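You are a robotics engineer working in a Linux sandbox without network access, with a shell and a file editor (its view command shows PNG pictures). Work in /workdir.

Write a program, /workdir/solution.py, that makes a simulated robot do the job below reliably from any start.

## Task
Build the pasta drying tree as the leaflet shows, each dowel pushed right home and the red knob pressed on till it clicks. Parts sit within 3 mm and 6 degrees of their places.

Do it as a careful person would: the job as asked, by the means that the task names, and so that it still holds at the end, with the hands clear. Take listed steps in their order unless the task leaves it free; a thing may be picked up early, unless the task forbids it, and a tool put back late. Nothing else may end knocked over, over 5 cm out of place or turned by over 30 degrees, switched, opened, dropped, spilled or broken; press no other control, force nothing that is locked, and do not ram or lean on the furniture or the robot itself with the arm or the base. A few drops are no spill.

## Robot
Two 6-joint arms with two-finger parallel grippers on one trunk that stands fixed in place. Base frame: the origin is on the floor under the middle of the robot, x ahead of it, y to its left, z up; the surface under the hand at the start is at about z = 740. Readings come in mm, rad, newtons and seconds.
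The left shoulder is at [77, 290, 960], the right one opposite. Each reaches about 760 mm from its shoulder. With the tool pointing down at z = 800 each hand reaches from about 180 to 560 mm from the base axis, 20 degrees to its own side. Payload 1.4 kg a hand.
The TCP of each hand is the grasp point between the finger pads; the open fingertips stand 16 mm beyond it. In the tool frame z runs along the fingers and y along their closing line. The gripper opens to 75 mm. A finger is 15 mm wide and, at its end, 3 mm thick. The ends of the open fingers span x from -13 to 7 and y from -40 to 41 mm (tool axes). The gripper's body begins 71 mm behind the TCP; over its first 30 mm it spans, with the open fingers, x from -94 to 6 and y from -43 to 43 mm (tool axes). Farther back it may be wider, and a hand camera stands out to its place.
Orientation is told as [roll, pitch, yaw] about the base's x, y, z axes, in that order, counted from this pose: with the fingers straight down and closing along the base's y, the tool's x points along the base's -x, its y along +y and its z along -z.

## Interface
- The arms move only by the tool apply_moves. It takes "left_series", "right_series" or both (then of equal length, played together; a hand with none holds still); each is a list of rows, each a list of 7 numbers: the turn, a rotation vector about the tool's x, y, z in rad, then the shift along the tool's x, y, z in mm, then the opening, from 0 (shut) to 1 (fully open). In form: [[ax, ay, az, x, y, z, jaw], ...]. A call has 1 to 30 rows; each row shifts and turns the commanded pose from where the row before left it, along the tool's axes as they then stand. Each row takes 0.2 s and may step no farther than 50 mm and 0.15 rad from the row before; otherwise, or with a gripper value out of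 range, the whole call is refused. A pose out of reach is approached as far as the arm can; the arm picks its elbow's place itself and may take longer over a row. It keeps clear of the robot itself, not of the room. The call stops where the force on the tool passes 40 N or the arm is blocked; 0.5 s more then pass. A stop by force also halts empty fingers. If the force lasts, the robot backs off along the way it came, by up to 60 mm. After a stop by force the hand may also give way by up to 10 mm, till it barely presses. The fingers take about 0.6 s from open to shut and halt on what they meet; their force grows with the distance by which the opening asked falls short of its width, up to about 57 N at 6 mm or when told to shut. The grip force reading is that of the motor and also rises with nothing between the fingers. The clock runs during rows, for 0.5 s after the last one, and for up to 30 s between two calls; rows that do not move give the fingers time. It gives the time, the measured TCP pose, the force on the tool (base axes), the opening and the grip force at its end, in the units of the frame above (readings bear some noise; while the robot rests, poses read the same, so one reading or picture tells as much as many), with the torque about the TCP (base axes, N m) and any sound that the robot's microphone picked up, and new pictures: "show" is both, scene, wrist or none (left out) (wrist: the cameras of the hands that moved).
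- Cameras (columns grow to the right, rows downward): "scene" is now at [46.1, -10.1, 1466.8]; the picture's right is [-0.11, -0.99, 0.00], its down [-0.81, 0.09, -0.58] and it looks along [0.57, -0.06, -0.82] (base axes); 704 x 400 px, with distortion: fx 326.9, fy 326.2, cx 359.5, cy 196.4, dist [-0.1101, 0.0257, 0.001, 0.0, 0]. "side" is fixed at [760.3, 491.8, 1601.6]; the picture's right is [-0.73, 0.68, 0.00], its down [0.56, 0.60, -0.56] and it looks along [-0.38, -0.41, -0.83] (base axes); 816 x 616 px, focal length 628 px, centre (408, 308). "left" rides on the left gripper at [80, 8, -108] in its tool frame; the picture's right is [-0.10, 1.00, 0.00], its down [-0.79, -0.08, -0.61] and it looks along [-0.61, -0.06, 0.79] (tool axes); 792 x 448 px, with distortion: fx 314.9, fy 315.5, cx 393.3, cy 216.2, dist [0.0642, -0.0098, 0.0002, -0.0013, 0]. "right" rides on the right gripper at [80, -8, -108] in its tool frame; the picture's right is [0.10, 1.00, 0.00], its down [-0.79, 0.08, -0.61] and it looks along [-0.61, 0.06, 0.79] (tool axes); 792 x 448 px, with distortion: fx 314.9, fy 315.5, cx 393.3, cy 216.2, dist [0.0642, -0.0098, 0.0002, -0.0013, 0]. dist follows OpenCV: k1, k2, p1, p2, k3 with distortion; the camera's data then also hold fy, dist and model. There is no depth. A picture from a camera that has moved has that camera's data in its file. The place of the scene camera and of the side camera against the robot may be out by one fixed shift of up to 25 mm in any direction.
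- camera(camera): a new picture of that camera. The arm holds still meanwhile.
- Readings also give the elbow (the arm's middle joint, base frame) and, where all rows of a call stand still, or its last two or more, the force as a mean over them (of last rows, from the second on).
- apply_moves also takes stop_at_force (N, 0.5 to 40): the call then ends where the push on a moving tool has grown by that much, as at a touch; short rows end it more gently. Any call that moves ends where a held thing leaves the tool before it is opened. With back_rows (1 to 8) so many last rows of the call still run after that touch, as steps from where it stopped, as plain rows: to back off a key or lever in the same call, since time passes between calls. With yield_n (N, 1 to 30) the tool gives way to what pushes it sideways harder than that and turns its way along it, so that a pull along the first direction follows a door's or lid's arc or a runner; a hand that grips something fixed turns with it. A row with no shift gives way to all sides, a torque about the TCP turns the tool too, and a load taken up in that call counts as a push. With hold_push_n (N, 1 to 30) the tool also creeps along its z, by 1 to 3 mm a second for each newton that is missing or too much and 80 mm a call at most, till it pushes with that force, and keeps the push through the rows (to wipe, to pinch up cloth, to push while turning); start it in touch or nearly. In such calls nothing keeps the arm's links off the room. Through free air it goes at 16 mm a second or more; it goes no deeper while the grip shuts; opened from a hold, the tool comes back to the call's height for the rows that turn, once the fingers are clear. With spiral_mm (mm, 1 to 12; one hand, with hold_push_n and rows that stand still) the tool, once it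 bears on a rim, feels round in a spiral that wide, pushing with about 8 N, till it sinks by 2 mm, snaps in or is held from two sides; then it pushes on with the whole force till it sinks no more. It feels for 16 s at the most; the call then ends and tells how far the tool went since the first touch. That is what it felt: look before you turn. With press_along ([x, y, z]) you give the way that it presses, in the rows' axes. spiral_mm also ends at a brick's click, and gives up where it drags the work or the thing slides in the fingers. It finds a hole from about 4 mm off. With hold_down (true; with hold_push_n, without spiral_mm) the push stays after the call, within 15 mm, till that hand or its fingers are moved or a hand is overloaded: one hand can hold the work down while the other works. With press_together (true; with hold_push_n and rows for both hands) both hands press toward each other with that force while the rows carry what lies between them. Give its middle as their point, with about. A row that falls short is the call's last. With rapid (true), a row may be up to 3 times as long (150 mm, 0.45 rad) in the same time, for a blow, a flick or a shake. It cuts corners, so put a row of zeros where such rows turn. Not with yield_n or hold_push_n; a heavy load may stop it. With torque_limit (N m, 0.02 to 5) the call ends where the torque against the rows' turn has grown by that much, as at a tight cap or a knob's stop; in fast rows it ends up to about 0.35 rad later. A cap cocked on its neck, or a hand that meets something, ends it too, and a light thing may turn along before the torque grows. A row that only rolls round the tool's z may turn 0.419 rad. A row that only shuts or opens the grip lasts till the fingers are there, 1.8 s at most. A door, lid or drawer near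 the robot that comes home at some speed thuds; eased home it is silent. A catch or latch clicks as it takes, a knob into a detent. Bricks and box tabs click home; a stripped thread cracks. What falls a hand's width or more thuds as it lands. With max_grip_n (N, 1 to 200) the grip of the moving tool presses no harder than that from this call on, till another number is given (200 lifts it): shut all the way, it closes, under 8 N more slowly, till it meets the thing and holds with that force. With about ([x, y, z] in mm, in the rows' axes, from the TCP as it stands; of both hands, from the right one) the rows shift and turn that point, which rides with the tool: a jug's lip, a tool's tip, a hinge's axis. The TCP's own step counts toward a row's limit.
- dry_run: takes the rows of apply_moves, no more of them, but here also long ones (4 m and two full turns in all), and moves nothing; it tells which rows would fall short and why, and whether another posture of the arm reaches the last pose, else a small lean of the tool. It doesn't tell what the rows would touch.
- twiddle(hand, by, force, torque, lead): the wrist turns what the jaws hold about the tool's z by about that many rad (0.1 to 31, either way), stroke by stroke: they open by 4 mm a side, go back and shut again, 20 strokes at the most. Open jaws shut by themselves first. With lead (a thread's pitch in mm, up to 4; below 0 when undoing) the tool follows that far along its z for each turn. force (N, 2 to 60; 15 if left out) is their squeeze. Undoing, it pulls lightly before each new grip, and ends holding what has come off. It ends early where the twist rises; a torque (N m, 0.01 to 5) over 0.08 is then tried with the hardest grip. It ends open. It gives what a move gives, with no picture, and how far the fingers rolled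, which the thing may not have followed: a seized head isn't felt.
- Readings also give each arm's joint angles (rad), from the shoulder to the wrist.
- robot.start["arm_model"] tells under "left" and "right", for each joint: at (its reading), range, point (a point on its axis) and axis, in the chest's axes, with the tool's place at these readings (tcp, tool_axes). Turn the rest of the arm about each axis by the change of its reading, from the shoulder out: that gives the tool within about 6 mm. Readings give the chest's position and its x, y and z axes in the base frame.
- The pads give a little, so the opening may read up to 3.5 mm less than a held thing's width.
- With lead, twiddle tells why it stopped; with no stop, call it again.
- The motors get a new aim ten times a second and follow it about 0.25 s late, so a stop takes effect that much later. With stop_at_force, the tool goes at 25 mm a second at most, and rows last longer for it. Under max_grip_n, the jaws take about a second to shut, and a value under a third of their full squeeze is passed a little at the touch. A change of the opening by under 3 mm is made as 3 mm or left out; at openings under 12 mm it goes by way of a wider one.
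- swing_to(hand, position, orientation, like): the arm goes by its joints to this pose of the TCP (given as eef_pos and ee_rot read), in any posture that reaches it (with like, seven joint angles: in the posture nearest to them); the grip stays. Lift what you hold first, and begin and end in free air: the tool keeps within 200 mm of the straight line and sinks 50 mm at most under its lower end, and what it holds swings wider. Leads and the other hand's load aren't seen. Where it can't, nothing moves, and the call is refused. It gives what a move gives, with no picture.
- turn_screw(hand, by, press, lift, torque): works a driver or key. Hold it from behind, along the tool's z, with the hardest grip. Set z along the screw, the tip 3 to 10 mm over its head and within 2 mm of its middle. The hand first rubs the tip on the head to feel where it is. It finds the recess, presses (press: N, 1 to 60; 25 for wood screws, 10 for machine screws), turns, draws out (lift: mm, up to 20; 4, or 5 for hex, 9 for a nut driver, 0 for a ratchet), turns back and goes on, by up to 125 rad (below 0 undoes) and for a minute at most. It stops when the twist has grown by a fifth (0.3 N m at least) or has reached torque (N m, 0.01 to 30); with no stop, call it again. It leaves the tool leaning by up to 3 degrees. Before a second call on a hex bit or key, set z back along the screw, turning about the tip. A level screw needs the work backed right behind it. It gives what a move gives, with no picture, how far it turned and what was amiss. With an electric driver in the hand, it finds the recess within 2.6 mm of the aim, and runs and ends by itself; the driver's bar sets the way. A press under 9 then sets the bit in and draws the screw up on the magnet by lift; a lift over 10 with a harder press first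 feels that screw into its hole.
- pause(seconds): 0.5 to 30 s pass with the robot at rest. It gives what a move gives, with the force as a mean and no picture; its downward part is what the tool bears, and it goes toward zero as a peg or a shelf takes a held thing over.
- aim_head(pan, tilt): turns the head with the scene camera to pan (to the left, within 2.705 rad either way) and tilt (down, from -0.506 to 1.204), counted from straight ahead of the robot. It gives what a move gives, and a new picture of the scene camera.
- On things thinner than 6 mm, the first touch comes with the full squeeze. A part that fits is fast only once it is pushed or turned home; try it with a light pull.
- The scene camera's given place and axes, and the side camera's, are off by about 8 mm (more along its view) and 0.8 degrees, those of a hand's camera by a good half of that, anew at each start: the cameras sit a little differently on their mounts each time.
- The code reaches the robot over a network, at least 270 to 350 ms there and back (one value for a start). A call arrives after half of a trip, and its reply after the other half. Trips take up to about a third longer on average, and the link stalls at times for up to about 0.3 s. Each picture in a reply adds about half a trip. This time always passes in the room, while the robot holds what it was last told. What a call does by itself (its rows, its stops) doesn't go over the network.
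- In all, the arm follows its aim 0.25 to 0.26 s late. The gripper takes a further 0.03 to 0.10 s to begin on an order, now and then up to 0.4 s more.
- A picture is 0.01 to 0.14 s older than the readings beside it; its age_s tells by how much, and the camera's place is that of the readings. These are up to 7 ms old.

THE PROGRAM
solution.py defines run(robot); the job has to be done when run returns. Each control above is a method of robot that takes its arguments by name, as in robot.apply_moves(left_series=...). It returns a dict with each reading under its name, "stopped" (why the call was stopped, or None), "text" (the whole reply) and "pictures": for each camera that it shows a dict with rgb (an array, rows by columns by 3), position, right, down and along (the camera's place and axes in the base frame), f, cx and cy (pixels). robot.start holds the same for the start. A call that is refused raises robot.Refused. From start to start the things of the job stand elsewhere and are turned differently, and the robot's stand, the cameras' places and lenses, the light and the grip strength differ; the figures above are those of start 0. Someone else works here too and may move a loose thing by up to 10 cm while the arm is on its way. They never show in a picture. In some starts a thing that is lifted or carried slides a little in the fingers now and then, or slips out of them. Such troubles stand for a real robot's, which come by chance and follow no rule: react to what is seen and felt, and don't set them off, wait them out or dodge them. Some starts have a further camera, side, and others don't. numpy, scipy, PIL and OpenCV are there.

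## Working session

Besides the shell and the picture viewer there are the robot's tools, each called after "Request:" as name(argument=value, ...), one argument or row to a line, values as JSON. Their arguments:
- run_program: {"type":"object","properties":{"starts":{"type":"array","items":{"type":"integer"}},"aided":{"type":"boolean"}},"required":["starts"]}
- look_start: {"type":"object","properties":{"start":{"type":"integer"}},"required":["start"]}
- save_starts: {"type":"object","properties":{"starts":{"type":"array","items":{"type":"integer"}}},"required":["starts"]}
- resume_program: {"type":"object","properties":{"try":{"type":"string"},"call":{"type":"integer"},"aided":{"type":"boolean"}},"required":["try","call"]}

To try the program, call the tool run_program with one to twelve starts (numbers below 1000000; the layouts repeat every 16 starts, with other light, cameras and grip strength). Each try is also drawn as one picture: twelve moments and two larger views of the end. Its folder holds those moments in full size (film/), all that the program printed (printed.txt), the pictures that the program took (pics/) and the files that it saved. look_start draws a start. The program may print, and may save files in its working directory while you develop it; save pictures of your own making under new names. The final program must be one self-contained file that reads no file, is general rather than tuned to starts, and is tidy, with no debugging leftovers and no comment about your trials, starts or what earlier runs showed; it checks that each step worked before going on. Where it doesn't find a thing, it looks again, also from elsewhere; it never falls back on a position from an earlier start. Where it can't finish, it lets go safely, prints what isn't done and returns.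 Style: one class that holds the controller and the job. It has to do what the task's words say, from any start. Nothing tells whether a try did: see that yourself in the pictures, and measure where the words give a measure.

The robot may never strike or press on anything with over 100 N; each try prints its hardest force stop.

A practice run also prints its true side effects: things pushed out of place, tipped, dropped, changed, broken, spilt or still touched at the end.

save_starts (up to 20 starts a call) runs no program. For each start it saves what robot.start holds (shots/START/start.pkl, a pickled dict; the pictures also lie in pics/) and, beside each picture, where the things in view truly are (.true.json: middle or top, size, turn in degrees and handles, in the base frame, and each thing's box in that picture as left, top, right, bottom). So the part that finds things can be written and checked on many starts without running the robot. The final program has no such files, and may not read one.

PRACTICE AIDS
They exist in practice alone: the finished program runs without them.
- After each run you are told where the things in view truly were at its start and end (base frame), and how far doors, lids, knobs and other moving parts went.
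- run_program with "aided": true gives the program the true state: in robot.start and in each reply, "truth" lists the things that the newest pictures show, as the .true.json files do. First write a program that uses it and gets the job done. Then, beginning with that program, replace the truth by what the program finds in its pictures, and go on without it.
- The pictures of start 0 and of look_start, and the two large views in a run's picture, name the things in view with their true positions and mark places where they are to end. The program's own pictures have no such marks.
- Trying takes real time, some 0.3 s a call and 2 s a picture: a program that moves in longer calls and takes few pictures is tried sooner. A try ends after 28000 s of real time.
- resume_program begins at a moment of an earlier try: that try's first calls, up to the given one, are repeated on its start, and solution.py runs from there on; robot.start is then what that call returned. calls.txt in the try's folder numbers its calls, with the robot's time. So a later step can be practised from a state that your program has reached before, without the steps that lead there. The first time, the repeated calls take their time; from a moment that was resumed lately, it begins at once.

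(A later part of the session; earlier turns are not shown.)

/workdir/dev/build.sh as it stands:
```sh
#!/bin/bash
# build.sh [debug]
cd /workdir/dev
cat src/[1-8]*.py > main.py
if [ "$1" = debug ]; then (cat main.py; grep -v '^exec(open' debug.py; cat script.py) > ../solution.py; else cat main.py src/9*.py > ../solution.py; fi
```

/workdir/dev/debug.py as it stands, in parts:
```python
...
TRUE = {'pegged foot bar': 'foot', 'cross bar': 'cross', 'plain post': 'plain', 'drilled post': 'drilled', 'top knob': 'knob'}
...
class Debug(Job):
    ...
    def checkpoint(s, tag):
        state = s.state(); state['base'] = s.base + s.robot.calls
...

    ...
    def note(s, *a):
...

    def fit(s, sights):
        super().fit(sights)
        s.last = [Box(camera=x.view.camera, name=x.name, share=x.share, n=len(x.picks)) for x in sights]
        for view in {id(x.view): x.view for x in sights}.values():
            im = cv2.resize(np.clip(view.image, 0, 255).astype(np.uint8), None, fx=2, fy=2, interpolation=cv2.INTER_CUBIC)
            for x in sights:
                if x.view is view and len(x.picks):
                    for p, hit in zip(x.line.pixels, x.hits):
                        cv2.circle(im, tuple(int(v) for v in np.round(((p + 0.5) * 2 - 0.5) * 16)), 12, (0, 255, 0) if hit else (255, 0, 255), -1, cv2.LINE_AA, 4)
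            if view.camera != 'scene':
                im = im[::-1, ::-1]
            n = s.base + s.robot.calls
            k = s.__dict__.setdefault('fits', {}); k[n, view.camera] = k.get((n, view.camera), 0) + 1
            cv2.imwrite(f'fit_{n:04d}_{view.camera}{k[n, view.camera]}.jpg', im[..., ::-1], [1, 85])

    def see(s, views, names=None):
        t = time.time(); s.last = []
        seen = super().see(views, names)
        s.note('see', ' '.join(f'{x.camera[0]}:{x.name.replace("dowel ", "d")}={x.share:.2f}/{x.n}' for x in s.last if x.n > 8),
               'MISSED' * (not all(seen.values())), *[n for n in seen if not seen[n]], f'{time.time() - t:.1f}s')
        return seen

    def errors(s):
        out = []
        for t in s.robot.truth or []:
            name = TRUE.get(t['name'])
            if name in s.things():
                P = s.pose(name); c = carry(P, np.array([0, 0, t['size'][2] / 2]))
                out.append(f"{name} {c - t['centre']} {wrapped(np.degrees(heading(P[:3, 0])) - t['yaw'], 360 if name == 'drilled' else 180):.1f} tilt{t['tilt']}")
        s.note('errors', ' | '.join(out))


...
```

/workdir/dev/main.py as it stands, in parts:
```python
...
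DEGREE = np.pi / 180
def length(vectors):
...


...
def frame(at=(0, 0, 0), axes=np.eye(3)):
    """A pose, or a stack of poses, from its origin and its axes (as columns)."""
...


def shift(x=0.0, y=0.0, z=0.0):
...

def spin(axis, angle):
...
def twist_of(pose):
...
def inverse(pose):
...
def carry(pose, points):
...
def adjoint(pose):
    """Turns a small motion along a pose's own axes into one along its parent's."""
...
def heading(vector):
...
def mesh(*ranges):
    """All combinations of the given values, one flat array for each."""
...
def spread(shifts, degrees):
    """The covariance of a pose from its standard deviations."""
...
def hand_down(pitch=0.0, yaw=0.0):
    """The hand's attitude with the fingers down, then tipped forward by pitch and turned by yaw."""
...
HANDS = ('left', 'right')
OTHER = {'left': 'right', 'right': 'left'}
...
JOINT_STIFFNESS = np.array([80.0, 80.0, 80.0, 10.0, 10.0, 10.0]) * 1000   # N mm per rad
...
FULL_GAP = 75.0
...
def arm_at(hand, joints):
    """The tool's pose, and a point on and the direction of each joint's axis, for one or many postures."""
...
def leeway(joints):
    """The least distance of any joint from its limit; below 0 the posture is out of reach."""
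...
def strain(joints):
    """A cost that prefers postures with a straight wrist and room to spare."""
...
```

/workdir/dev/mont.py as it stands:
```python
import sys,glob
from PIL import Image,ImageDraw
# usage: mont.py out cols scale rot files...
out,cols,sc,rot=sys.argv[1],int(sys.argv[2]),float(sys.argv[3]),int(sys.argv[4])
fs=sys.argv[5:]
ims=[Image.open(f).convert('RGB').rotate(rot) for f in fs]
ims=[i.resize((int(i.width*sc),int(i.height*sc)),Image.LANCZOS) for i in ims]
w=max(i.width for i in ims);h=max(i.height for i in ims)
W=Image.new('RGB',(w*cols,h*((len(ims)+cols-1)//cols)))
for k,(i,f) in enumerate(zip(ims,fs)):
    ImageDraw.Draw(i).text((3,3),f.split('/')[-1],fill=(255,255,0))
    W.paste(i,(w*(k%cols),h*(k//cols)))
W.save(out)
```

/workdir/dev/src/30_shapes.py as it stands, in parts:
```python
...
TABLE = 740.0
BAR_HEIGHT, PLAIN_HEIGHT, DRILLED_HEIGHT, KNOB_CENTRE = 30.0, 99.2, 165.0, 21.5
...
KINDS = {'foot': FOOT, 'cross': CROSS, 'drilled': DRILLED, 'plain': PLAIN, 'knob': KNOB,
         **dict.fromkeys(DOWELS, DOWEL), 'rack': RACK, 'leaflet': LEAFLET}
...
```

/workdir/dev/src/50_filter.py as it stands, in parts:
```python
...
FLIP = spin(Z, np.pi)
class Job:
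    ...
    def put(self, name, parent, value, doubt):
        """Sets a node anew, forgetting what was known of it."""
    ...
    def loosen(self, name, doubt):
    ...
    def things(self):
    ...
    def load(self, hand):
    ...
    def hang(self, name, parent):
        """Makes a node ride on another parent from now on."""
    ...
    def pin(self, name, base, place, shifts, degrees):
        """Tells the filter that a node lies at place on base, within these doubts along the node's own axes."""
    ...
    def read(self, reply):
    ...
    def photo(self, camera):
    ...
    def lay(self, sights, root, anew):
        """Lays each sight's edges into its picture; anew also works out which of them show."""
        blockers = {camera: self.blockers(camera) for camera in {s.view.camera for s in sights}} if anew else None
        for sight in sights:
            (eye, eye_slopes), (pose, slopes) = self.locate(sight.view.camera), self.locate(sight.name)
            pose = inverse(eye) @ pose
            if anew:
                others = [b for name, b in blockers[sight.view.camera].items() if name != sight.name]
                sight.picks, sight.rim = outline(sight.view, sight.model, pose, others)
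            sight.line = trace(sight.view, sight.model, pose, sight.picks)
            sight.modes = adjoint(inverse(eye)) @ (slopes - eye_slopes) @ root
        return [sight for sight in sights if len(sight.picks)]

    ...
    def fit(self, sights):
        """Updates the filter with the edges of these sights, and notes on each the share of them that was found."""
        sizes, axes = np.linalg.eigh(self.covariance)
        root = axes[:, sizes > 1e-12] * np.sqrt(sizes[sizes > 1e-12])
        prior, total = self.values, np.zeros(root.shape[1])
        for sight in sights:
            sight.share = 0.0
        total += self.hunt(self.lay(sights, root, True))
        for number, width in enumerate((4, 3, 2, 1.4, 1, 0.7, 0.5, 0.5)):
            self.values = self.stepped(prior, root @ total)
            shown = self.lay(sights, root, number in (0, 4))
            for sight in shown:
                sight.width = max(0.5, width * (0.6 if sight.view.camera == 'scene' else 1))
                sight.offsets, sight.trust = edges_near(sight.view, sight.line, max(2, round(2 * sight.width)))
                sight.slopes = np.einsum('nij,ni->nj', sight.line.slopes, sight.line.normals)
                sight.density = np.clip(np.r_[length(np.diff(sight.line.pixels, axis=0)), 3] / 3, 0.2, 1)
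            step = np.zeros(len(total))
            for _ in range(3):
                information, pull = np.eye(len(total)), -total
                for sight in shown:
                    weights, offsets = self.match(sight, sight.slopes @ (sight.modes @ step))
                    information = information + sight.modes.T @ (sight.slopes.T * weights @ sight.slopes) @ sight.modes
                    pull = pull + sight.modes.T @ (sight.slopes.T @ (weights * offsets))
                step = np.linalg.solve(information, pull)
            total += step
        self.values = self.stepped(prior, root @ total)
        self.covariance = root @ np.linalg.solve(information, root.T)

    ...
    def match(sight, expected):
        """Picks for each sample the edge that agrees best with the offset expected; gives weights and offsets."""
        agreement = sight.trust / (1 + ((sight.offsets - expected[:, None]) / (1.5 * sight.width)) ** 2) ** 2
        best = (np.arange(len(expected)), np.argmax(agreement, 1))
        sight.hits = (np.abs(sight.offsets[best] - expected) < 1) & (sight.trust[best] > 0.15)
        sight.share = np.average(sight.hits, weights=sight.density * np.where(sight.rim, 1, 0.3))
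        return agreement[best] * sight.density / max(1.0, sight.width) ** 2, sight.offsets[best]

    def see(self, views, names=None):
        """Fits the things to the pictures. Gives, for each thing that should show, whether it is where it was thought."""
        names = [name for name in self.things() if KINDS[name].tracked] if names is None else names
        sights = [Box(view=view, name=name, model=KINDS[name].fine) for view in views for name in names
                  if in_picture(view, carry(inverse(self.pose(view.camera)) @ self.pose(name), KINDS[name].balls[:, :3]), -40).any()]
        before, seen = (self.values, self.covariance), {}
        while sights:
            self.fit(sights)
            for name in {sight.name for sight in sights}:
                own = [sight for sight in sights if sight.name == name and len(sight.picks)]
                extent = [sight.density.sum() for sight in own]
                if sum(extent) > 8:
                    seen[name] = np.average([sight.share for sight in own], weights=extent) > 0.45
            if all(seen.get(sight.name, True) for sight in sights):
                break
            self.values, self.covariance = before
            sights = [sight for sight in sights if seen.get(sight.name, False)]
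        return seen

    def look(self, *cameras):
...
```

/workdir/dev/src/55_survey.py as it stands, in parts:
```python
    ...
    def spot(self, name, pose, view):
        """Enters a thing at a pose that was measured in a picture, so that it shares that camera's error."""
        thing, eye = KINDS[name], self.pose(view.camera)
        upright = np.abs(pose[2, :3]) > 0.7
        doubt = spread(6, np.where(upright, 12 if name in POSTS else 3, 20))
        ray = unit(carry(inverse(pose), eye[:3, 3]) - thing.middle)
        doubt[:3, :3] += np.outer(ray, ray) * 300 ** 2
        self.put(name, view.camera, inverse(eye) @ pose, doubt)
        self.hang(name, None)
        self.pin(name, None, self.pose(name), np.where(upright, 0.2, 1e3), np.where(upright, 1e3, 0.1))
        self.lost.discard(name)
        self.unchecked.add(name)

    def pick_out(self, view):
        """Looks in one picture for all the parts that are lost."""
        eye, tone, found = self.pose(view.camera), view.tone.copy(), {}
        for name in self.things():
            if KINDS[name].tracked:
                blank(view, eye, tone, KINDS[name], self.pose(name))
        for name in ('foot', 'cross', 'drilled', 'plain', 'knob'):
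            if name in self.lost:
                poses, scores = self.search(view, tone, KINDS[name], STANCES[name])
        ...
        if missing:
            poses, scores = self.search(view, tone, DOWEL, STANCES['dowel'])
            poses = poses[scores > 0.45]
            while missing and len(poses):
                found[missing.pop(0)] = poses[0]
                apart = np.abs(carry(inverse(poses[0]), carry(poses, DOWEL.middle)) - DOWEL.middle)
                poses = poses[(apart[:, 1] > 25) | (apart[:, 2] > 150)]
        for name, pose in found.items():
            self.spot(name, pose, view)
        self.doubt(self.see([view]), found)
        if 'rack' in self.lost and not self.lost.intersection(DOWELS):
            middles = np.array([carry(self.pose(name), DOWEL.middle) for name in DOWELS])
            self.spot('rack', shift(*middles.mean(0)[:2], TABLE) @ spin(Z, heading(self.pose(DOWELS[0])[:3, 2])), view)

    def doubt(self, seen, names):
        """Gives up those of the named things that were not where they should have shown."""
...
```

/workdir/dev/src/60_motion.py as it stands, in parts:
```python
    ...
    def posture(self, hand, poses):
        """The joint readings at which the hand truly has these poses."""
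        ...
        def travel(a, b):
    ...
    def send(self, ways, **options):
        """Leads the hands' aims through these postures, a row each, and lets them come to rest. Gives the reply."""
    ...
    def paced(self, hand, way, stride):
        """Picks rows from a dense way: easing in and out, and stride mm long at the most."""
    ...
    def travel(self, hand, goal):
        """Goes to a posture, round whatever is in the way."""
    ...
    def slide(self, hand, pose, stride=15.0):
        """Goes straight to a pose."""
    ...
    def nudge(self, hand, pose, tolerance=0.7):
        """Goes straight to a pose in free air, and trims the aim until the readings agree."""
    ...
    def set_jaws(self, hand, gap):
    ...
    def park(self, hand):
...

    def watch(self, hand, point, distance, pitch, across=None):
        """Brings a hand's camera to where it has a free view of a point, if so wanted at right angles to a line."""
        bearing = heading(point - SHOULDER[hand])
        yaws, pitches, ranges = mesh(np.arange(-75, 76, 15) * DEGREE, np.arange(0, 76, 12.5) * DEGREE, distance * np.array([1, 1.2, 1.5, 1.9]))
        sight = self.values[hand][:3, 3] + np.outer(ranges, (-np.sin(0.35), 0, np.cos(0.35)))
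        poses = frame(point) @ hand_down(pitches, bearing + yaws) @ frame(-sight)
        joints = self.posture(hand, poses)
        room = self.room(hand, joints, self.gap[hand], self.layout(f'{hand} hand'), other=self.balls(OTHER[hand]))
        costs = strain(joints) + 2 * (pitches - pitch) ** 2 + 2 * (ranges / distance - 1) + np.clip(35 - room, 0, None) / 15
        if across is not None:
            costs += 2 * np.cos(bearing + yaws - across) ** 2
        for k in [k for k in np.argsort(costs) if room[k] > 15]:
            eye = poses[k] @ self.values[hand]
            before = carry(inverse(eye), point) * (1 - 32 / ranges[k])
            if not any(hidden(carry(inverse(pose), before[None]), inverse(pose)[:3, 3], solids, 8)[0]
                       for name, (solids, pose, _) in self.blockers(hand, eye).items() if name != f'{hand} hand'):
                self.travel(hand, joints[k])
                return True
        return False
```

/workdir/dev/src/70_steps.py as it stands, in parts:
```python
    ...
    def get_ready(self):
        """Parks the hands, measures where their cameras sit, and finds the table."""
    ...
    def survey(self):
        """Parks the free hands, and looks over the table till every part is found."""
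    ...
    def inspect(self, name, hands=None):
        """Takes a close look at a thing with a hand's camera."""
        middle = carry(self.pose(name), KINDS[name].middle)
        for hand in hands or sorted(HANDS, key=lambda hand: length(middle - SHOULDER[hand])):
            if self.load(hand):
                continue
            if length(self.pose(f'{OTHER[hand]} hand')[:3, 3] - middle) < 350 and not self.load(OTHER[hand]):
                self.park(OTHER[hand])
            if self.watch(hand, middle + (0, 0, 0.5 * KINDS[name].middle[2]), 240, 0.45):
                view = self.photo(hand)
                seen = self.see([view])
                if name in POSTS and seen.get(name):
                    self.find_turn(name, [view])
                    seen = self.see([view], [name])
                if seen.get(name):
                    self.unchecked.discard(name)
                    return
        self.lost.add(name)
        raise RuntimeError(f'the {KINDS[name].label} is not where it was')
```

View /tmp/m.png

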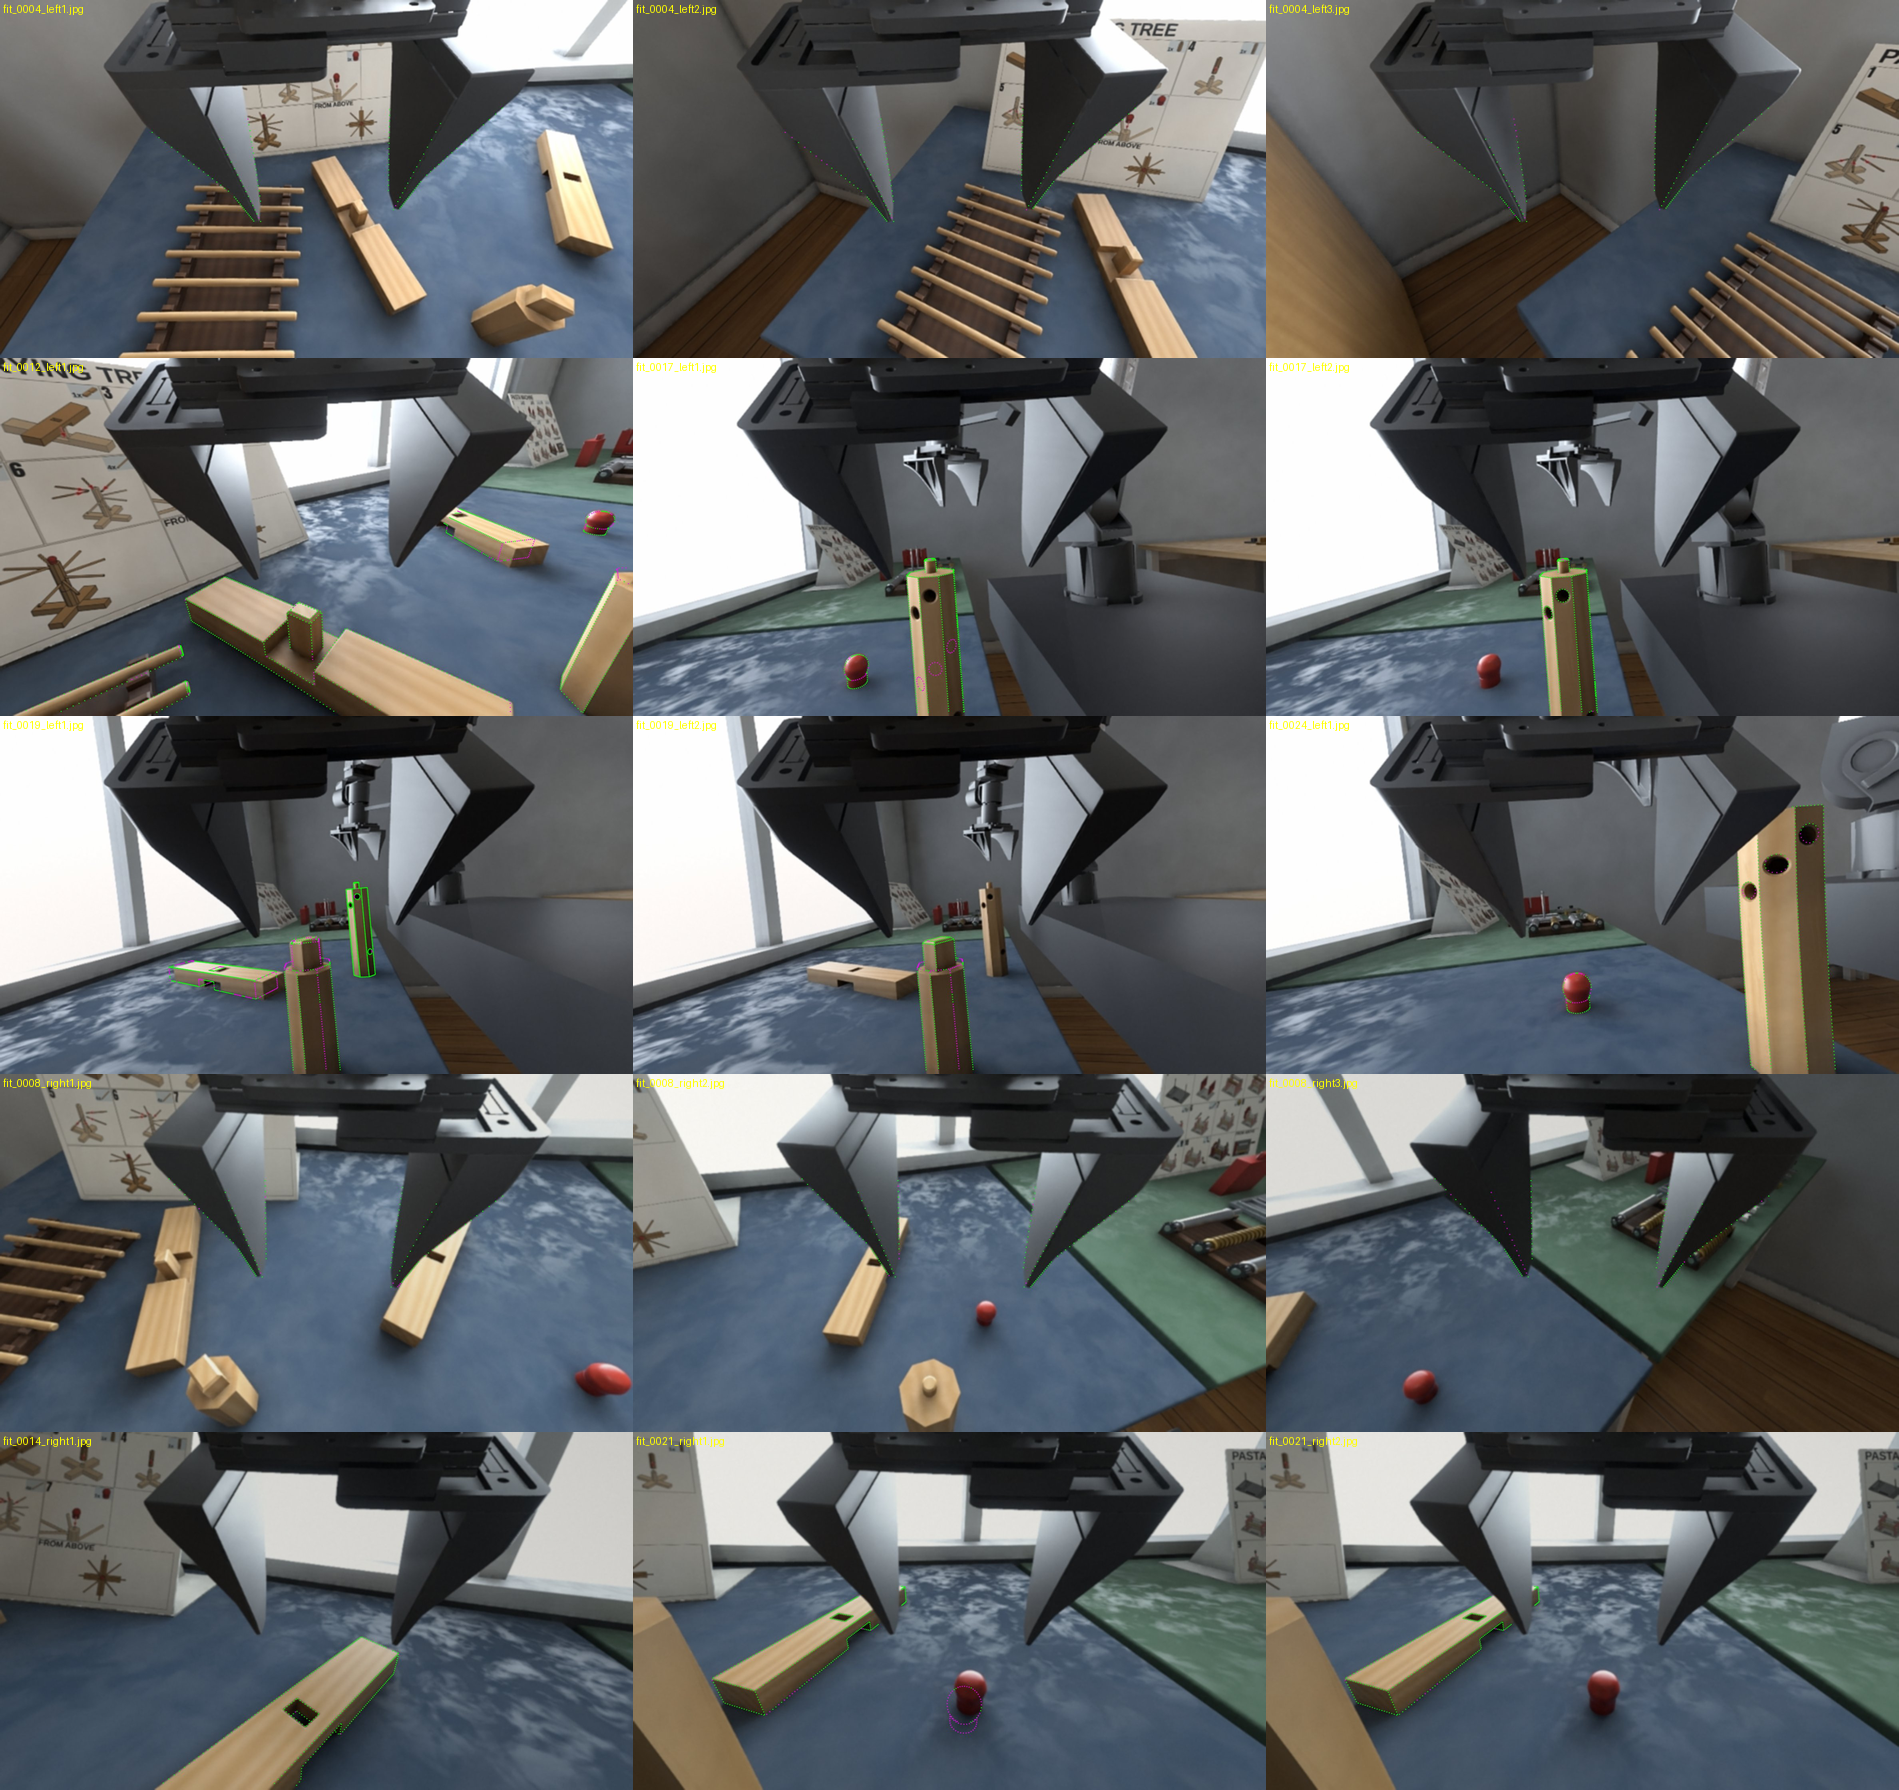

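```bash
cd /workdir/dev/src; python3 - <<'E'
s=open('55_survey.py').read()
s=s.replace("doubt = spread(6, np.where","doubt = spread(8, np.where")
s=s.replace("""            self.spot(name, pose, view)
        self.doubt(self.see([view]), found)
""","""            self.spot(name, inverse(eye) @ pose, view)
        for name in found:
            self.doubt(self.see([view], [name]), [name])
            self.jog(name, 1.5, 0.5)
""".replace("inverse(eye) @ pose","pose"))
s=s.replace("""    def pick_out(self, view):""","""    def jog(self, name, shift_doubt, turn_doubt):
        \"\"\"Allows for a thing's having slid on the table.\"\"\"
        upright = np.abs(self.pose(name)[2, :3]) > 0.7
        self.loosen(name, spread(shift_doubt * ~upright, turn_doubt * upright))

    def pick_out(self, view):""")
s=s.replace("""        self.put(name, view.camera, inverse(eye) @ pose, doubt)""","""        self.put(name, view.camera, inverse(eye) @ pose, doubt)""")
open('55_survey.py','w').write(s)

s=open('50_filter.py').read()
a=s.index("            for name in {sight.name for sight in sights}:"); b=s.index("            if all(seen.get(sight.name, True)")
s=s[:a]+"""            for name in {sight.name for sight in sights}:
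                own = [sight for sight in sights if sight.name == name and len(sight.picks)]
                if sum(sight.density.sum() for sight in own) > 8:
                    seen[name] = self.support(name, own) > 0.3
"""+s[b:]
s=s.replace("""    def see(self, views, names=None):""","""    def support(self, name, sights):
        \"\"\"The share of a thing's edges that was found, for that way of moving it in which the share is least.\"\"\"
        found = expected = np.linalg.inv(spread(2.0, 3.0))
        for sight in sights:
            slopes = sight.slopes @ adjoint(inverse(self.pose(sight.view.camera)) @ self.pose(name) @ frame(KINDS[name].middle))
            weights = sight.density * np.where(sight.rim, 1, 0.3)
            found, expected = found + slopes.T * (weights * sight.hits) @ slopes, expected + slopes.T * weights @ slopes
        return np.linalg.eigvals(np.linalg.solve(expected, found)).real.min()

    def see(self, views, names=None):""")
s=s.replace("""        sight.share = np.average(sight.hits, weights=sight.density * np.where(sight.rim, 1, 0.3))
""","")
s=s.replace("""        for sight in sights:
            sight.share = 0.0
""","")
s=s.replace("and notes on each the share of them that was found.","and notes on each which of them were found.")
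open('50_filter.py','w').write(s)

s=open('60_motion.py').read()
s=s.replace("def watch(self, hand, point, distance, pitch, across=None):","def watch(self, hand, point, distance, pitch, through=(), across=None):")
s=s.replace("if name != f'{hand} hand'):","if name not in (f'{hand} hand', *through)):")
open('60_motion.py','w').write(s)

s=open('70_steps.py').read()
s=s.replace("""240, 0.45):
                view = self.photo(hand)
""","""240, 0.45, [name]):
                view = self.photo(hand)
                self.jog(name, 4, 2)
""")
s+='''    def make_sure(self, name):
        """Sees to it that the place of a thing is known from close by."""
        if name not in self.things():
            self.survey()
        if name not in self.things():
            raise RuntimeError(f'the {KINDS[name].label} is nowhere to be seen')
        if name in self.unchecked:
            self.inspect(name)

    # ------------------------------------------------------------------------------------------ carrying

    def ease(self, hand, name, pose, grips, layout, rise):
        """The cost of each grip on a thing at this pose, for a hand that comes along its fingers and lifts by rise."""
        holds = pose @ grips.poses
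        joints = self.posture(hand, np.array([holds, holds @ shift(z=-STAND_OFF), shift(z=rise) @ holds]))
        costs, reached = np.full(len(holds), np.inf), leeway(joints).min(0) > 0.02
        if reached.any():
            room = self.room(hand, joints[:2, reached], grips.opening, {**layout, name: pose}, touch=[name]).min(0)
            costs[reached] = np.where(room > 2, strain(joints[:, reached]).mean(0) + np.clip(10 - room, 0, None) / 10, np.inf)
        return costs

    def plan(self, name, goals, grips, rise, hands=HANDS, pose=None):
        """The best hand and grip for taking a thing to one of the goals, or None."""
        pose, layout, plans = self.pose(name) if pose is None else pose, self.layout(name), []
        for hand in hands:
            taking = grips.costs + self.ease(hand, name, pose, grips, layout, LIFT)
            for number, goal in enumerate(goals if np.isfinite(taking).any() else []):
                costs = taking + self.ease(hand, name, goal, grips, layout, rise)
                best = np.argmin(costs)
                plans.append(Box(hand=hand, grip=grips.poses[best], width=grips.widths[best], opening=grips.opening,
                                 goal=number, cost=costs[best]))
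        return min((plan for plan in plans if np.isfinite(plan.cost)), key=lambda plan: plan.cost, default=None)

    def confirm(self, name, *cameras):
        """Looks, and gives up the step unless the thing is where it was thought to be."""
        if not self.look(*cameras).get(name, True):
            self.lost.add(name)
            raise RuntimeError(f'the {KINDS[name].label} is not where it was')

    def take_hold(self, hand, name, grip, width, opening):
        """Closes a hand on a thing, looking at it on the way in."""
        self.jaw[hand] = opening
        self.travel(hand, self.posture(hand, self.pose(name) @ grip @ shift(z=-STAND_OFF)))
        self.confirm(name, hand)
        self.slide(hand, self.pose(name) @ grip @ shift(z=-22))
        self.confirm(name, hand)
        self.nudge(hand, self.pose(name) @ grip, 1.2)
        self.set_jaws(hand, 0.0)
        if not width - 5 < self.gap[hand] < width + 2:
            self.let_go(hand, opening)
            self.lost.add(name)
            raise RuntimeError(f'the fingers missed the {KINDS[name].label}')

    def pick_up(self, name, plan):
        hand = plan.hand
        self.take_hold(hand, name, plan.grip, plan.width, plan.opening)
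        self.hang(name, f'{hand} hand')
        self.loosen(name, spread(1.5, 1.5))
        self.slide(hand, shift(z=LIFT) @ self.pose(f'{hand} hand'))
        self.confirm(name, hand)

    def let_go(self, hand, opening):
        """Opens the fingers and draws them back."""
        self.set_jaws(hand, opening)
        self.trim[hand] = np.zeros(6)
        self.slide(hand, self.pose(f'{hand} hand') @ shift(z=-STAND_OFF), 20)

    def holding(self, hand, name, pose):
        """The pose of the hand at which the thing that it holds has this pose."""
        return pose @ inverse(self.values[name])

    def set_down(self, name, plan, pose):
        hand = plan.hand
        self.travel(hand, self.posture(hand, self.holding(hand, name, shift(z=LIFT) @ pose)))
        self.loosen(name, spread(2, 2))
        self.confirm(name, hand)
        self.nudge(hand, self.holding(hand, name, shift(z=6) @ pose), 1.5)
        self.slide(hand, self.holding(hand, name, shift(z=-4) @ pose), 5)
        now = self.pose(name)
        self.hang(name, None)
        self.loosen(name, spread(3, 3))
        self.pin(name, None, shift(*now[:2, 3], TABLE) @ spin(Z, heading(now[:3, 0])), (1e3, 1e3, 0.05), (0.03, 0.03, 1e3))
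        self.let_go(hand, plan.opening)
        self.confirm(name, hand)

    def miss(self, name, base, place):
        """How a part lies off a place on its base, along and about the axes of that place."""
        return twist_of(inverse(self.pose(base) @ place) @ self.pose(name))

    def line_up(self, hand, name, base, place, tolerance):
        """Steers a held part to a place on its base, by what both hands' cameras see."""
        for _ in range(6):
            self.nudge(hand, self.holding(hand, name, self.pose(base) @ place), tolerance)
            self.loosen(name, spread(0.3, 0.2))
            self.confirm(name, *HANDS)
            miss = self.miss(name, base, place)
            if length(miss * (1, 1, 0.4, 30, 30, 30)) < tolerance:
                break

    def bearing(self, hand, point, force):
        """By how much the joints' aims must lead for the hand to push with this force at this point."""
        arm = arm_at(hand, self.joints[hand] + self.values[f'{hand} arm'])
        return np.cross(arm.axes, point - arm.points) @ force / JOINT_STIFFNESS

'''
open('70_steps.py','w').write(s)

s=open('30_shapes.py').read()
s=s.rstrip('\n')+'''
STAND_OFF, LIFT = 55.0, 40.0


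def grips(points, pitches, yaws, widths, costs, base=frame()):
    """Poses of the hand on a part: the pads at each point, the hand tipped and turned by so many degrees."""
    poses = base @ frame(points) @ hand_down(pitches * DEGREE, yaws * DEGREE) @ shift(z=-5)
    return Box(poses=poses, widths=widths + 0 * costs, costs=costs, opening=min(FULL_GAP, np.max(widths) + 24))


def foot_grips():
    pitches, yaws = mesh(np.arange(-10, 56, 8), np.arange(0, 360, 90))
    return grips((0, 0, 46), pitches, yaws, np.where(yaws % 180, 24, 16), (pitches / 45) ** 2 + 0.2 * (yaws % 180 > 0))


def cross_grips():
    places, pitches, yaws = mesh((-115, -85, -60, -46, 46, 60, 85, 115), np.arange(-30, 51, 10), (90, 270))
    return grips(np.c_[0 * places, places, 0 * places + 18], pitches, yaws, 50, (places / 55) ** 2 + (pitches / 45) ** 2)


def post_grips(height):
    depths, pitches, yaws = mesh((16, 32, 48), np.arange(0, 66, 8), np.arange(0, 360, 45))
    return grips(np.outer(height - depths, Z), pitches, yaws, 40, ((pitches - 15) / 40) ** 2 + np.abs(depths - 32) / 60)


def knob_grips():
    pitches, yaws = mesh(np.arange(0, 51, 10), np.arange(0, 360, 15))
    return grips((0, 0, KNOB_CENTRE), pitches, yaws, 31, ((pitches - 20) / 40) ** 2)


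GRIPS = {'foot': foot_grips(), 'cross': cross_grips(), 'plain': post_grips(PLAIN_HEIGHT), 'drilled': post_grips(DRILLED_HEIGHT),
         'knob': knob_grips()}


'''
open('30_shapes.py','w').write(s)
E
cd ..; python3 - <<'E'
s=open('debug.py').read()
s=s.replace("        s.last = [Box(camera=x.view.camera, name=x.name, share=x.share, n=len(x.picks)) for x in sights]\n","        s.last = [Box(camera=x.view.camera, name=x.name, share=x.hits.mean() if len(x.picks) else 0, n=len(x.picks)) for x in sights]\n")
s=s.replace("""    def see(s, views, names=None):
        t = time.time(); s.last = []
""","""    def support(s, name, sights):
        v = s.sup[name] = super().support(name, sights)
        return v

    def see(s, views, names=None):
        t = time.time(); s.last = []; s.sup = {}
""")
s=s.replace("""' '.join(f'{x.camera[0]}:{x.name.replace("dowel ", "d")}={x.share:.2f}/{x.n}' for x in s.last if x.n > 8),""",
"""''.join(v.camera[0] for v in views), ' '.join(f'{n.replace("dowel ", "d")}={100*v:.0f}' for n, v in sorted(s.sup.items())),""")
s=s.replace(", f'{time.time() - t:.1f}s')",")")
s=s.replace("    def errors(s):","""    def miss(s, name, base, place):
        m = super().miss(name, base, place)
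        s.note('miss', name, m[:3], np.degrees(m[3:]))
        return m

    def true(s, name, base='foot'):
        T = {TRUE.get(t['name']): t for t in s.robot.truth or []}
        if name in T and base in T:
            return f"{np.array(T[name]['centre']) - T[base]['centre']} z{T[name]['foot_top_z']} yaw{T[name]['yaw'] - T[base]['yaw']} tilt{T[name]['tilt']}"

    def errors(s):""")
open('debug.py','w').write(s)
E
cat > script.py <<'E'
KEEP = False
def mount(j, name, base, places, depth):
    plan = j.plan(name, [j.pose(base) @ p for p in places], GRIPS[name], depth + 25)
    hand, place = plan.hand, places[plan.goal]
    j.note('PLAN', name, hand, plan.cost, plan.grip[:3, 3], plan.grip[:3, 2])
    j.park(OTHER[hand])
    j.pick_up(name, plan); j.note('gap', j.gap[hand], twist_of(j.values[name] @ plan.grip))
    j.travel(hand, j.posture(hand, j.holding(hand, name, j.pose(base) @ place @ shift(z=depth + 25))))
    j.loosen(name, spread(2, 2))
    j.watch(OTHER[hand], carry(j.pose(base) @ place, np.array([0, 0, depth])), 190, 0.7, [name, base])
    j.confirm(name, *HANDS)
    j.line_up(hand, name, base, place @ shift(z=depth + 4), 0.7)
    j.checkpoint('lined up ' + name)
    for z in list(np.arange(depth - 4, 0, -8)) + [-3]:
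        j.slide(hand, j.holding(hand, name, j.pose(base) @ place @ shift(z=z)), 3)
        j.note('to', z, j.force[hand]); j.miss(name, base, place)
    j.loosen(name, spread(1, 1)); j.jog('foot', 1, 0.5); j.look(*HANDS); j.miss(name, base, place); j.note(j.true(name))
    for f in (4, 8, 12, 16, 20, 25):
        z = j.miss(name, base, place)[2]
        q = j.posture(hand, j.holding(hand, name, j.pose(base) @ place @ shift(z=z)))
        j.send({hand: j.paced(hand, (q + j.trim[hand] + j.bearing(hand, j.pose(f'{hand} hand')[:3, 3], -f * Z))[None], 10)})
        j.note('force', f, j.force[hand])
    z = j.miss(name, base, place)[2]
    j.slide(hand, j.holding(hand, name, j.pose(base) @ place @ shift(z=z)))
    j.loosen(name, spread(1, 1)); j.jog('foot', 1, 0.5); j.look(*HANDS); j.miss(name, base, place); j.note(j.true(name))
    j.hang(name, base); j.loosen(name, spread(1, 1))
    j.let_go(hand, plan.opening)
    j.look(*HANDS); j.miss(name, base, place); j.note(j.true(name))
    j.checkpoint('mounted ' + name)

def run(robot):
    j = Debug(robot)
    try:
        j.get_ready(); j.survey(); j.errors(); j.note('lost', j.lost)
        for name in ('foot', 'cross', 'drilled', 'plain', 'knob'):
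            j.inspect(name)
        j.errors()
        j.checkpoint('inspected')
        goals = shift(410, -20, TABLE) @ spin(Z, np.array([20, 200]) * DEGREE)
        plan = j.plan('foot', goals, GRIPS['foot'], LIFT); j.park(OTHER[plan.hand])
        j.pick_up('foot', plan); j.set_down('foot', plan, goals[plan.goal]); j.errors()
        j.checkpoint('foot')
        mount(j, 'cross', 'foot', [frame(), FLIP], 41)
        mount(j, 'plain', 'foot', [shift(z=30), shift(z=30) @ FLIP], 26)
        mount(j, 'drilled', 'plain', [shift(z=PLAIN_HEIGHT), shift(z=PLAIN_HEIGHT) @ FLIP], 22)
    except Exception:
        j.note(traceback.format_exc()); print(traceback.format_exc()[-600:])
E
./build.sh debug; python3 - <<'E'
import json
for s in range(16):
    T=json.load(open(f'/workdir/shots/{s}/pics/000_scene.true.json'))['things']
    import glob
    T={t['name']:t for f in glob.glob(f'/workdir/shots/{s}/pics/*.true.json') for t in json.load(open(f))['things']}
    print(s,' '.join('%s(%d,%d,%d)'%(n.split()[0][:2] if n!='dowel rest' else 'R',*T[n]['centre'][:2],T[n]['yaw']) for n in ('pegged foot bar','cross bar','plain post','drilled post','top knob','dowel rest') if n in T))
E
```

```text
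0 pe(366,-9,108) cr(535,-22,-167) pl(387,-403,62) dr(453,-247,-32) to(312,-445,-168) R(413,287,-74)
1 pe(466,67,-33) cr(467,-266,-76) pl(271,-322,74) dr(354,-466,68) to(452,-373,156) R(431,370,-91)
2 pe(437,-69,-46) cr(250,-438,145) pl(260,64,20) dr(299,-237,173) to(213,-96,90) R(350,236,-94)
3 pe(566,-100,171) cr(499,-200,-93) pl(534,-441,28) dr(440,-300,-176) to(343,-54,-114) R(522,196,-118)
4 pe(643,-41,90) cr(238,52,-178) pl(414,-80,30) dr(319,-350,-95) to(301,-256,-10) R(355,360,-96)
5 pe(428,-106,-83) cr(473,-514,-83) pl(284,-148,38) dr(519,-66,-115) to(230,-371,-88) R(392,283,-90)
6 pe(488,-121,106) cr(440,-501,-94) pl(641,-268,68) dr(457,-355,-178) to(374,-306,-54) R(521,180,-75)
7 pe(445,172,-161) cr(511,-222,-117) pl(289,24,-126) dr(236,-247,-137) to(360,-371,38) R(372,362,-94)
8 pe(345,106,-87) cr(452,-124,-95) pl(239,40,87) dr(442,-274,-148) to(222,-304,-100) R(394,419,-90)
9 pe(490,253,176) cr(713,8,-1) pl(473,-77,16) dr(556,20,64) to(353,1,-107) R(516,406,-93)
10 pe(610,108,-162) cr(456,-114,-153) pl(400,165,-64) dr(269,-208,-80) to(364,-323,-161) R(461,359,-103)
11 pe(585,-194,-6) cr(304,-257,-171) pl(407,-93,93) dr(565,-70,-4) to(431,-295,6) R(466,374,-110)
12 pe(382,135,135) cr(582,-138,176) pl(240,-167,-77) dr(303,-93,-100) to(411,-214,-150) R(414,393,-104)
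13 pe(446,132,-158) cr(232,102,-172) pl(350,-288,79) dr(421,-121,178) to(279,-185,-66) R(378,451,-85)
14 pe(416,-83,-149) cr(695,-25,39) pl(376,-235,158) dr(581,-225,-35) to(441,-403,-134) R(501,439,-101)
15 pe(544,-7,5) cr(313,97,-179) pl(405,-103,-32) dr(241,-149,12) to(309,-200,113) R(387,475,-101)
```

Request:
run_program(
  starts=[7],
  aided=true,
)

```text
start 7: the program ran to its end; ended at 209 s after 101 calls; force stops 0; side effects: dt column is still touched; picture: runs/009_start7/film.png
truly, at the start (base frame, mm): pegged foot bar middle [445.0, 172.0, 768.0], turned -161.0 degrees; cross bar middle [511.0, -222.0, 755.0], turned -117.0 degrees; plain post middle [289.0, 24.0, 800.0], turned -126.0 degrees; drilled post middle [236.0, -247.0, 828.0], turned -137.0 degrees; dowel middle [233.0, 371.0, 761.0], turned -94.0 degrees; dowel middle [272.0, 368.0, 761.0], turned -94.0 degrees; dowel middle [312.0, 366.0, 761.0], turned -94.0 degrees; dowel middle [352.0, 363.0, 761.0], turned -94.0 degrees; dowel middle [392.0, 360.0, 761.0], turned -94.0 degrees; dowel middle [432.0, 358.0, 761.0], turned -94.0 degrees; dowel middle [472.0, 355.0, 761.0], turned -94.0 degrees; dowel middle [512.0, 353.0, 761.0], turned -94.0 degrees; top knob middle [360.0, -371.0, 758.0], turned 38.0 degrees; dowel rest middle [372.0, 362.0, 751.0], turned -94.0 degrees
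truly, at the end (base frame, mm): pegged foot bar middle [406.0, -14.0, 768.0], turned -160.0 degrees; cross bar middle [406.0, -14.0, 755.0], turned 20.0 degrees; plain post middle [287.0, 22.0, 836.0], turned -126.0 degrees; drilled post middle [236.0, -247.0, 828.0], turned -137.0 degrees; dowel middle [233.0, 371.0, 761.0], turned -94.0 degrees; dowel middle [272.0, 368.0, 761.0], turned -94.0 degrees; dowel middle [312.0, 366.0, 761.0], turned -94.0 degrees; dowel middle [352.0, 363.0, 761.0], turned -94.0 degrees; dowel middle [392.0, 360.0, 761.0], turned -94.0 degrees; dowel middle [432.0, 358.0, 761.0], turned -94.0 degrees; dowel middle [472.0, 355.0, 761.0], turned -94.0 degrees; dowel middle [512.0, 353.0, 761.0], turned -94.0 degrees; top knob middle [360.0, -371.0, 758.0], turned 38.0 degrees; dowel rest middle [372.0, 362.0, 751.0], turned -94.0 degrees
le "solution.py", line 1319, in run
    mount(j, 'plain', 'foot', [shift(z=30), shift(z=30) @ FLIP], 26)
    ~~~~~^^^^^^^^^^^^^^^^^^^^^^^^^^^^^^^^^^^^^^^^^^^^^^^^^^^^^^^^^^^
  File "solution.py", line 1282, in mount
    j.pick_up(name, plan); j.note('gap', j.gap[hand], twist_of(j.values[name] @ plan.grip))
    ~~~~~~~~~^^^^^^^^^^^^
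  File "solution.py", line 1138, in pick_up
    self.confirm(name, hand)
    ~~~~~~~~~~~~^^^^^^^^^^^^
  File "solution.py", line 1116, in confirm
    raise RuntimeError(f'the {KINDS[name].label} is not where it was')
RuntimeError: the plain post is not where it was
```

```bash
cd /workdir/runs/; cd $(ls -d 0* | tail -1); pwd; cut -c1-230 notes.txt
```

```text
/workdir/runs/009_start7
[10 17s] see s  
[10 17s] see s foot=89 
[10 17s] see s cross=86 
[10 17s] see s drilled=90 
[10 17s] see s plain=66 
[10 17s] see s knob=85 
[10 17s] see s d1=47 
[10 17s] see s d2=49 
[10 17s] see s d3=41 
[10 17s] see s d4=49 
[10 17s] see s d5=61 
[10 17s] see s d6=60 
[10 17s] see s d7=48 
[10 17s] see s d8=44 
[10 17s] errors foot [ 10.99 -12.56  -0.  ] -0.3 tilt0 | cross [  9.2  -12.74   0.  ] -0.2 tilt0 | plain [  8.39 -10.24   0.5 ] -45.8 tilt0 | drilled [ 7.43 -9.9   0.5 ] -179.6 tilt0 | knob [  8.28 -12.57   0.5 ] -8.0 tilt0
[10 17s] lost set()
[12 30s] see l cross=57 d1=80 d4=71 d5=70 foot=89 
[14 36s] see r cross=93 foot=61 
[15 40s] TEXT ["right hand out of reach, approached as far as the arm can: row 13 (row 13: the arm would meet the robot's body; short by 5.0 mm and 0.0 rad)", "right joints allow a turn about the tool's z of: [1.745, 0.0]"]
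[16 40s] see r cross=85 d1=50 d2=90 d3=82 d4=71 d5=78 d6=67 d7=81 d8=79 drilled=58 foot=84 knob=28 plain=49 MISSED knob
[16 40s] see r drilled=71 
[19 49s] see l cross=92 drilled=77 foot=100 knob=73 plain=37 
[19 49s] see l plain=65 
[21 54s] see r cross=58 knob=14 MISSED knob
[24 62s] see l drilled=71 knob=56 
[24 62s] errors foot [ 4.73 -5.63  0.09] 0.1 tilt0 | cross [ 4.45 -7.07 -0.1 ] 0.1 tilt0 | plain [ 3.54 -5.76  0.41] -0.3 tilt0 | drilled [ 2.9  -5.88  0.56] 0.2 tilt0 | knob [ 2.54 -7.48  0.56] -7.6 tilt0
[24 62s] CHECKPOINT inspected
[26 69s] see l d1=73 d4=79 d5=77 d6=100 d8=69 foot=99 
[28 72s] see l d1=79 d4=65 d5=79 d6=100 d8=65 foot=93 
[33 79s] see l d1=68 d4=61 d5=72 d6=100 d8=63 foot=61 
[36 85s] see l cross=81 d1=76 d4=73 d5=74 foot=62 
[44 97s] see l cross=96 d1=72 d4=73 d5=83 d8=72 foot=96 
[44 97s] errors foot [ 4.41 -6.03 -0.  ] -0.2 tilt0 | cross [ 4.6  -7.31 -0.12] 0.0 tilt0 | plain [ 3.61 -5.61  0.42] -0.3 tilt0 | drilled [ 2.89 -5.88  0.57] 0.2 tilt0 | knob [ 2.51 -7.48  0.56] -7.7 tilt0
[44 97s] CHECKPOINT foot
[44 97s] PLAN cross right 2.030257890180766 [-0.   45.13 22.92] [ 0.    0.17 -0.98]
[47 110s] see r cross=48 
[49 112s] see r cross=40 
[56 122s] see r cross=40 
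[56 122s] gap 49.6 [ 0.74  0.03 -0.19  0.    0.01  0.  ]
[61 137s] see lr cross=69 d1=70 d2=3 d3=28 d5=4 d6=38 d7=3 drilled=99 foot=83 knob=85 plain=70 MISSED dowel 7 dowel 2 dowel 3 dowel 5
[67 144s] see lr cross=68 d1=64 d2=3 d3=17 d5=1 d6=70 d7=3 drilled=99 foot=80 knob=87 plain=64 MISSED dowel 7 dowel 2 dowel 3 dowel 5
[67 144s] miss cross [0.57 0.17 0.72] [0.13 0.15 0.36]
[67 144s] CHECKPOINT lined up cross
[68 149s] to 37 [ 0.8 -0.4 -2.7]
[68 149s] miss cross [-0.4   1.19 36.91] [0.17 0.03 0.05]
[69 151s] to 29 [-1.3 -0.7 -2.7]
[69 151s] miss cross [-0.11 -0.55 29.59] [ 0.08 -0.08 -0.09]
[70 153s] to 21 [ 0.7  1.  -1.8]
[70 153s] miss cross [ 0.07  0.03 22.27] [ 0.32 -0.3   0.03]
[71 156s] to 13 [-0.2 -0.4 -1.4]
[71 156s] miss cross [ 0.2   0.93 16.6 ] [ 0.22 -0.19  0.06]
[72 158s] to 5 [-0.2  1.4 -2.1]
[72 158s] miss cross [ 0.15 -0.3   6.73] [ 0.18 -0.18  0.11]
[73 160s] to -3 [-0.4  0.  -1.5]
[73 160s] miss cross [0.02 1.47 0.2 ] [0.14 0.05 0.16]
[75 160s] see lr cross=100 d1=49 d2=4 d3=0 d4=1 d5=42 d6=0 d7=0 drilled=97 foot=16 knob=90 plain=78 MISSED dowel 7 dowel 2 dowel 4 dowel 6 dowel 3 foot
[75 160s] miss cross [-0.7   0.96  0.04] [-0.17 -0.05  0.13]
[75 160s] [  0.   0. -12.] z[740.0, 771.0] yaw180.0 tilt0
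[75 160s] miss cross [-0.7   0.96  0.04] [-0.17 -0.05  0.13]
[76 164s] force 4 [ 0.1 -0.2  0.6]
[76 164s] miss cross [-0.91  0.24 -0.77] [0.07 0.06 0.04]
[77 166s] force 8 [-2.2 -2.6  2.3]
[77 166s] miss cross [-1.88 -0.71 -1.26] [-0.16  0.23 -0.04]
[78 167s] force 12 [-0.3 -2.2  8.2]
[78 167s] miss cross [-2.2  -0.   -2.17] [-0.04  0.34 -0.01]
[79 169s] force 16 [-0.3  0.4 14. ]
[79 169s] miss cross [-1.96  0.38 -2.56] [-0.04  0.34  0.1 ]
[80 171s] force 20 [ 2.3  2.3 17.1]
[80 171s] miss cross [-2.09  0.03 -3.56] [ 0.08  0.34 -0.01]
[81 173s] force 25 [ 1.6  2.6 22. ]
[81 173s] miss cross [-2.69 -0.44 -4.44] [0.08 0.35 0.1 ]
[84 176s] see lr cross=100 d1=51 d2=2 d3=0 d4=1 d5=29 d6=0 d7=0 drilled=95 foot=15 knob=87 plain=78 MISSED dowel 7 dowel 2 dowel 4 dowel 6 dowel 3 foot dowel 5
[84 176s] miss cross [-0.63  1.39 -0.25] [-0.11  0.04  0.1 ]
[84 176s] [  0.   0. -13.] z[740.0, 770.0] yaw180.0 tilt0
[88 181s] see lr cross=99 d2=3 d3=2 d6=2 d7=3 d8=77 drilled=96 foot=75 knob=89 plain=70 MISSED dowel 7 dowel 2 dowel 6 dowel 3
[88 181s] miss cross [ 0.31  0.8  -0.3 ] [-0.03  0.36  0.25]
[88 181s] [  0.   0. -13.] z[740.0, 770.0] yaw180.0 tilt0
[88 181s] CHECKPOINT mounted cross
[88 181s] PLAN plain right 0.03034550773556644 [-1.38  0.   72.01] [ 0.28  0.   -0.96]
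[92 195s] see r cross=50 d1=82 d2=76 d4=90 d5=84 d7=79 d8=82 foot=92 plain=53 
[94 198s] see r cross=34 d1=80 d2=80 d4=92 d5=89 d7=88 d8=89 foot=96 plain=41 
[101 209s] see r cross=48 d1=85 d2=81 d4=89 d5=100 d7=71 foot=94 plain=18 MISSED plain
[101 209s] Traceback (most recent call last):
  File "solution.py", line 1319, in run
    mount(j, 'plain', 'foot', [shift(z=30), shift(z=30) @ FLIP], 26)
    ~~~~~^^^^^^^^^^^^^^^^^^^^^^^^^^^^^^^^^^^^^^^^^^^^^^^^^^^^^^^^^^^
  File "solution.py", line 1282, in mount
    j.pick_up(name, plan); j.note('gap', j.gap[hand], twist_of(j.values[name] @ plan.grip))
    ~~~~~~~~~^^^^^^^^^^^^
  File "solution.py", line 1138, in pick_up
    self.confirm(name, hand)
    ~~~~~~~~~~~~^^^^^^^^^^^^
  File "solution.py", line 1116, in confirm
    raise RuntimeError(f'the {KINDS[name].label} is not where it was')
RuntimeError: the plain post is not where it was
```

```bash
cd /workdir/runs/009_start7; python3 ../../dev/mont.py /tmp/m.png 2 0.6 0 fit_0021_right1.jpg fit_0049_right1.jpg fit_0075_left1.jpg fit_0075_right1.jpg fit_0094_right1.jpg fit_0101_right1.jpg; wc ../../solution.py
```

```text
 1322  8202 70410 ../../solution.py
```

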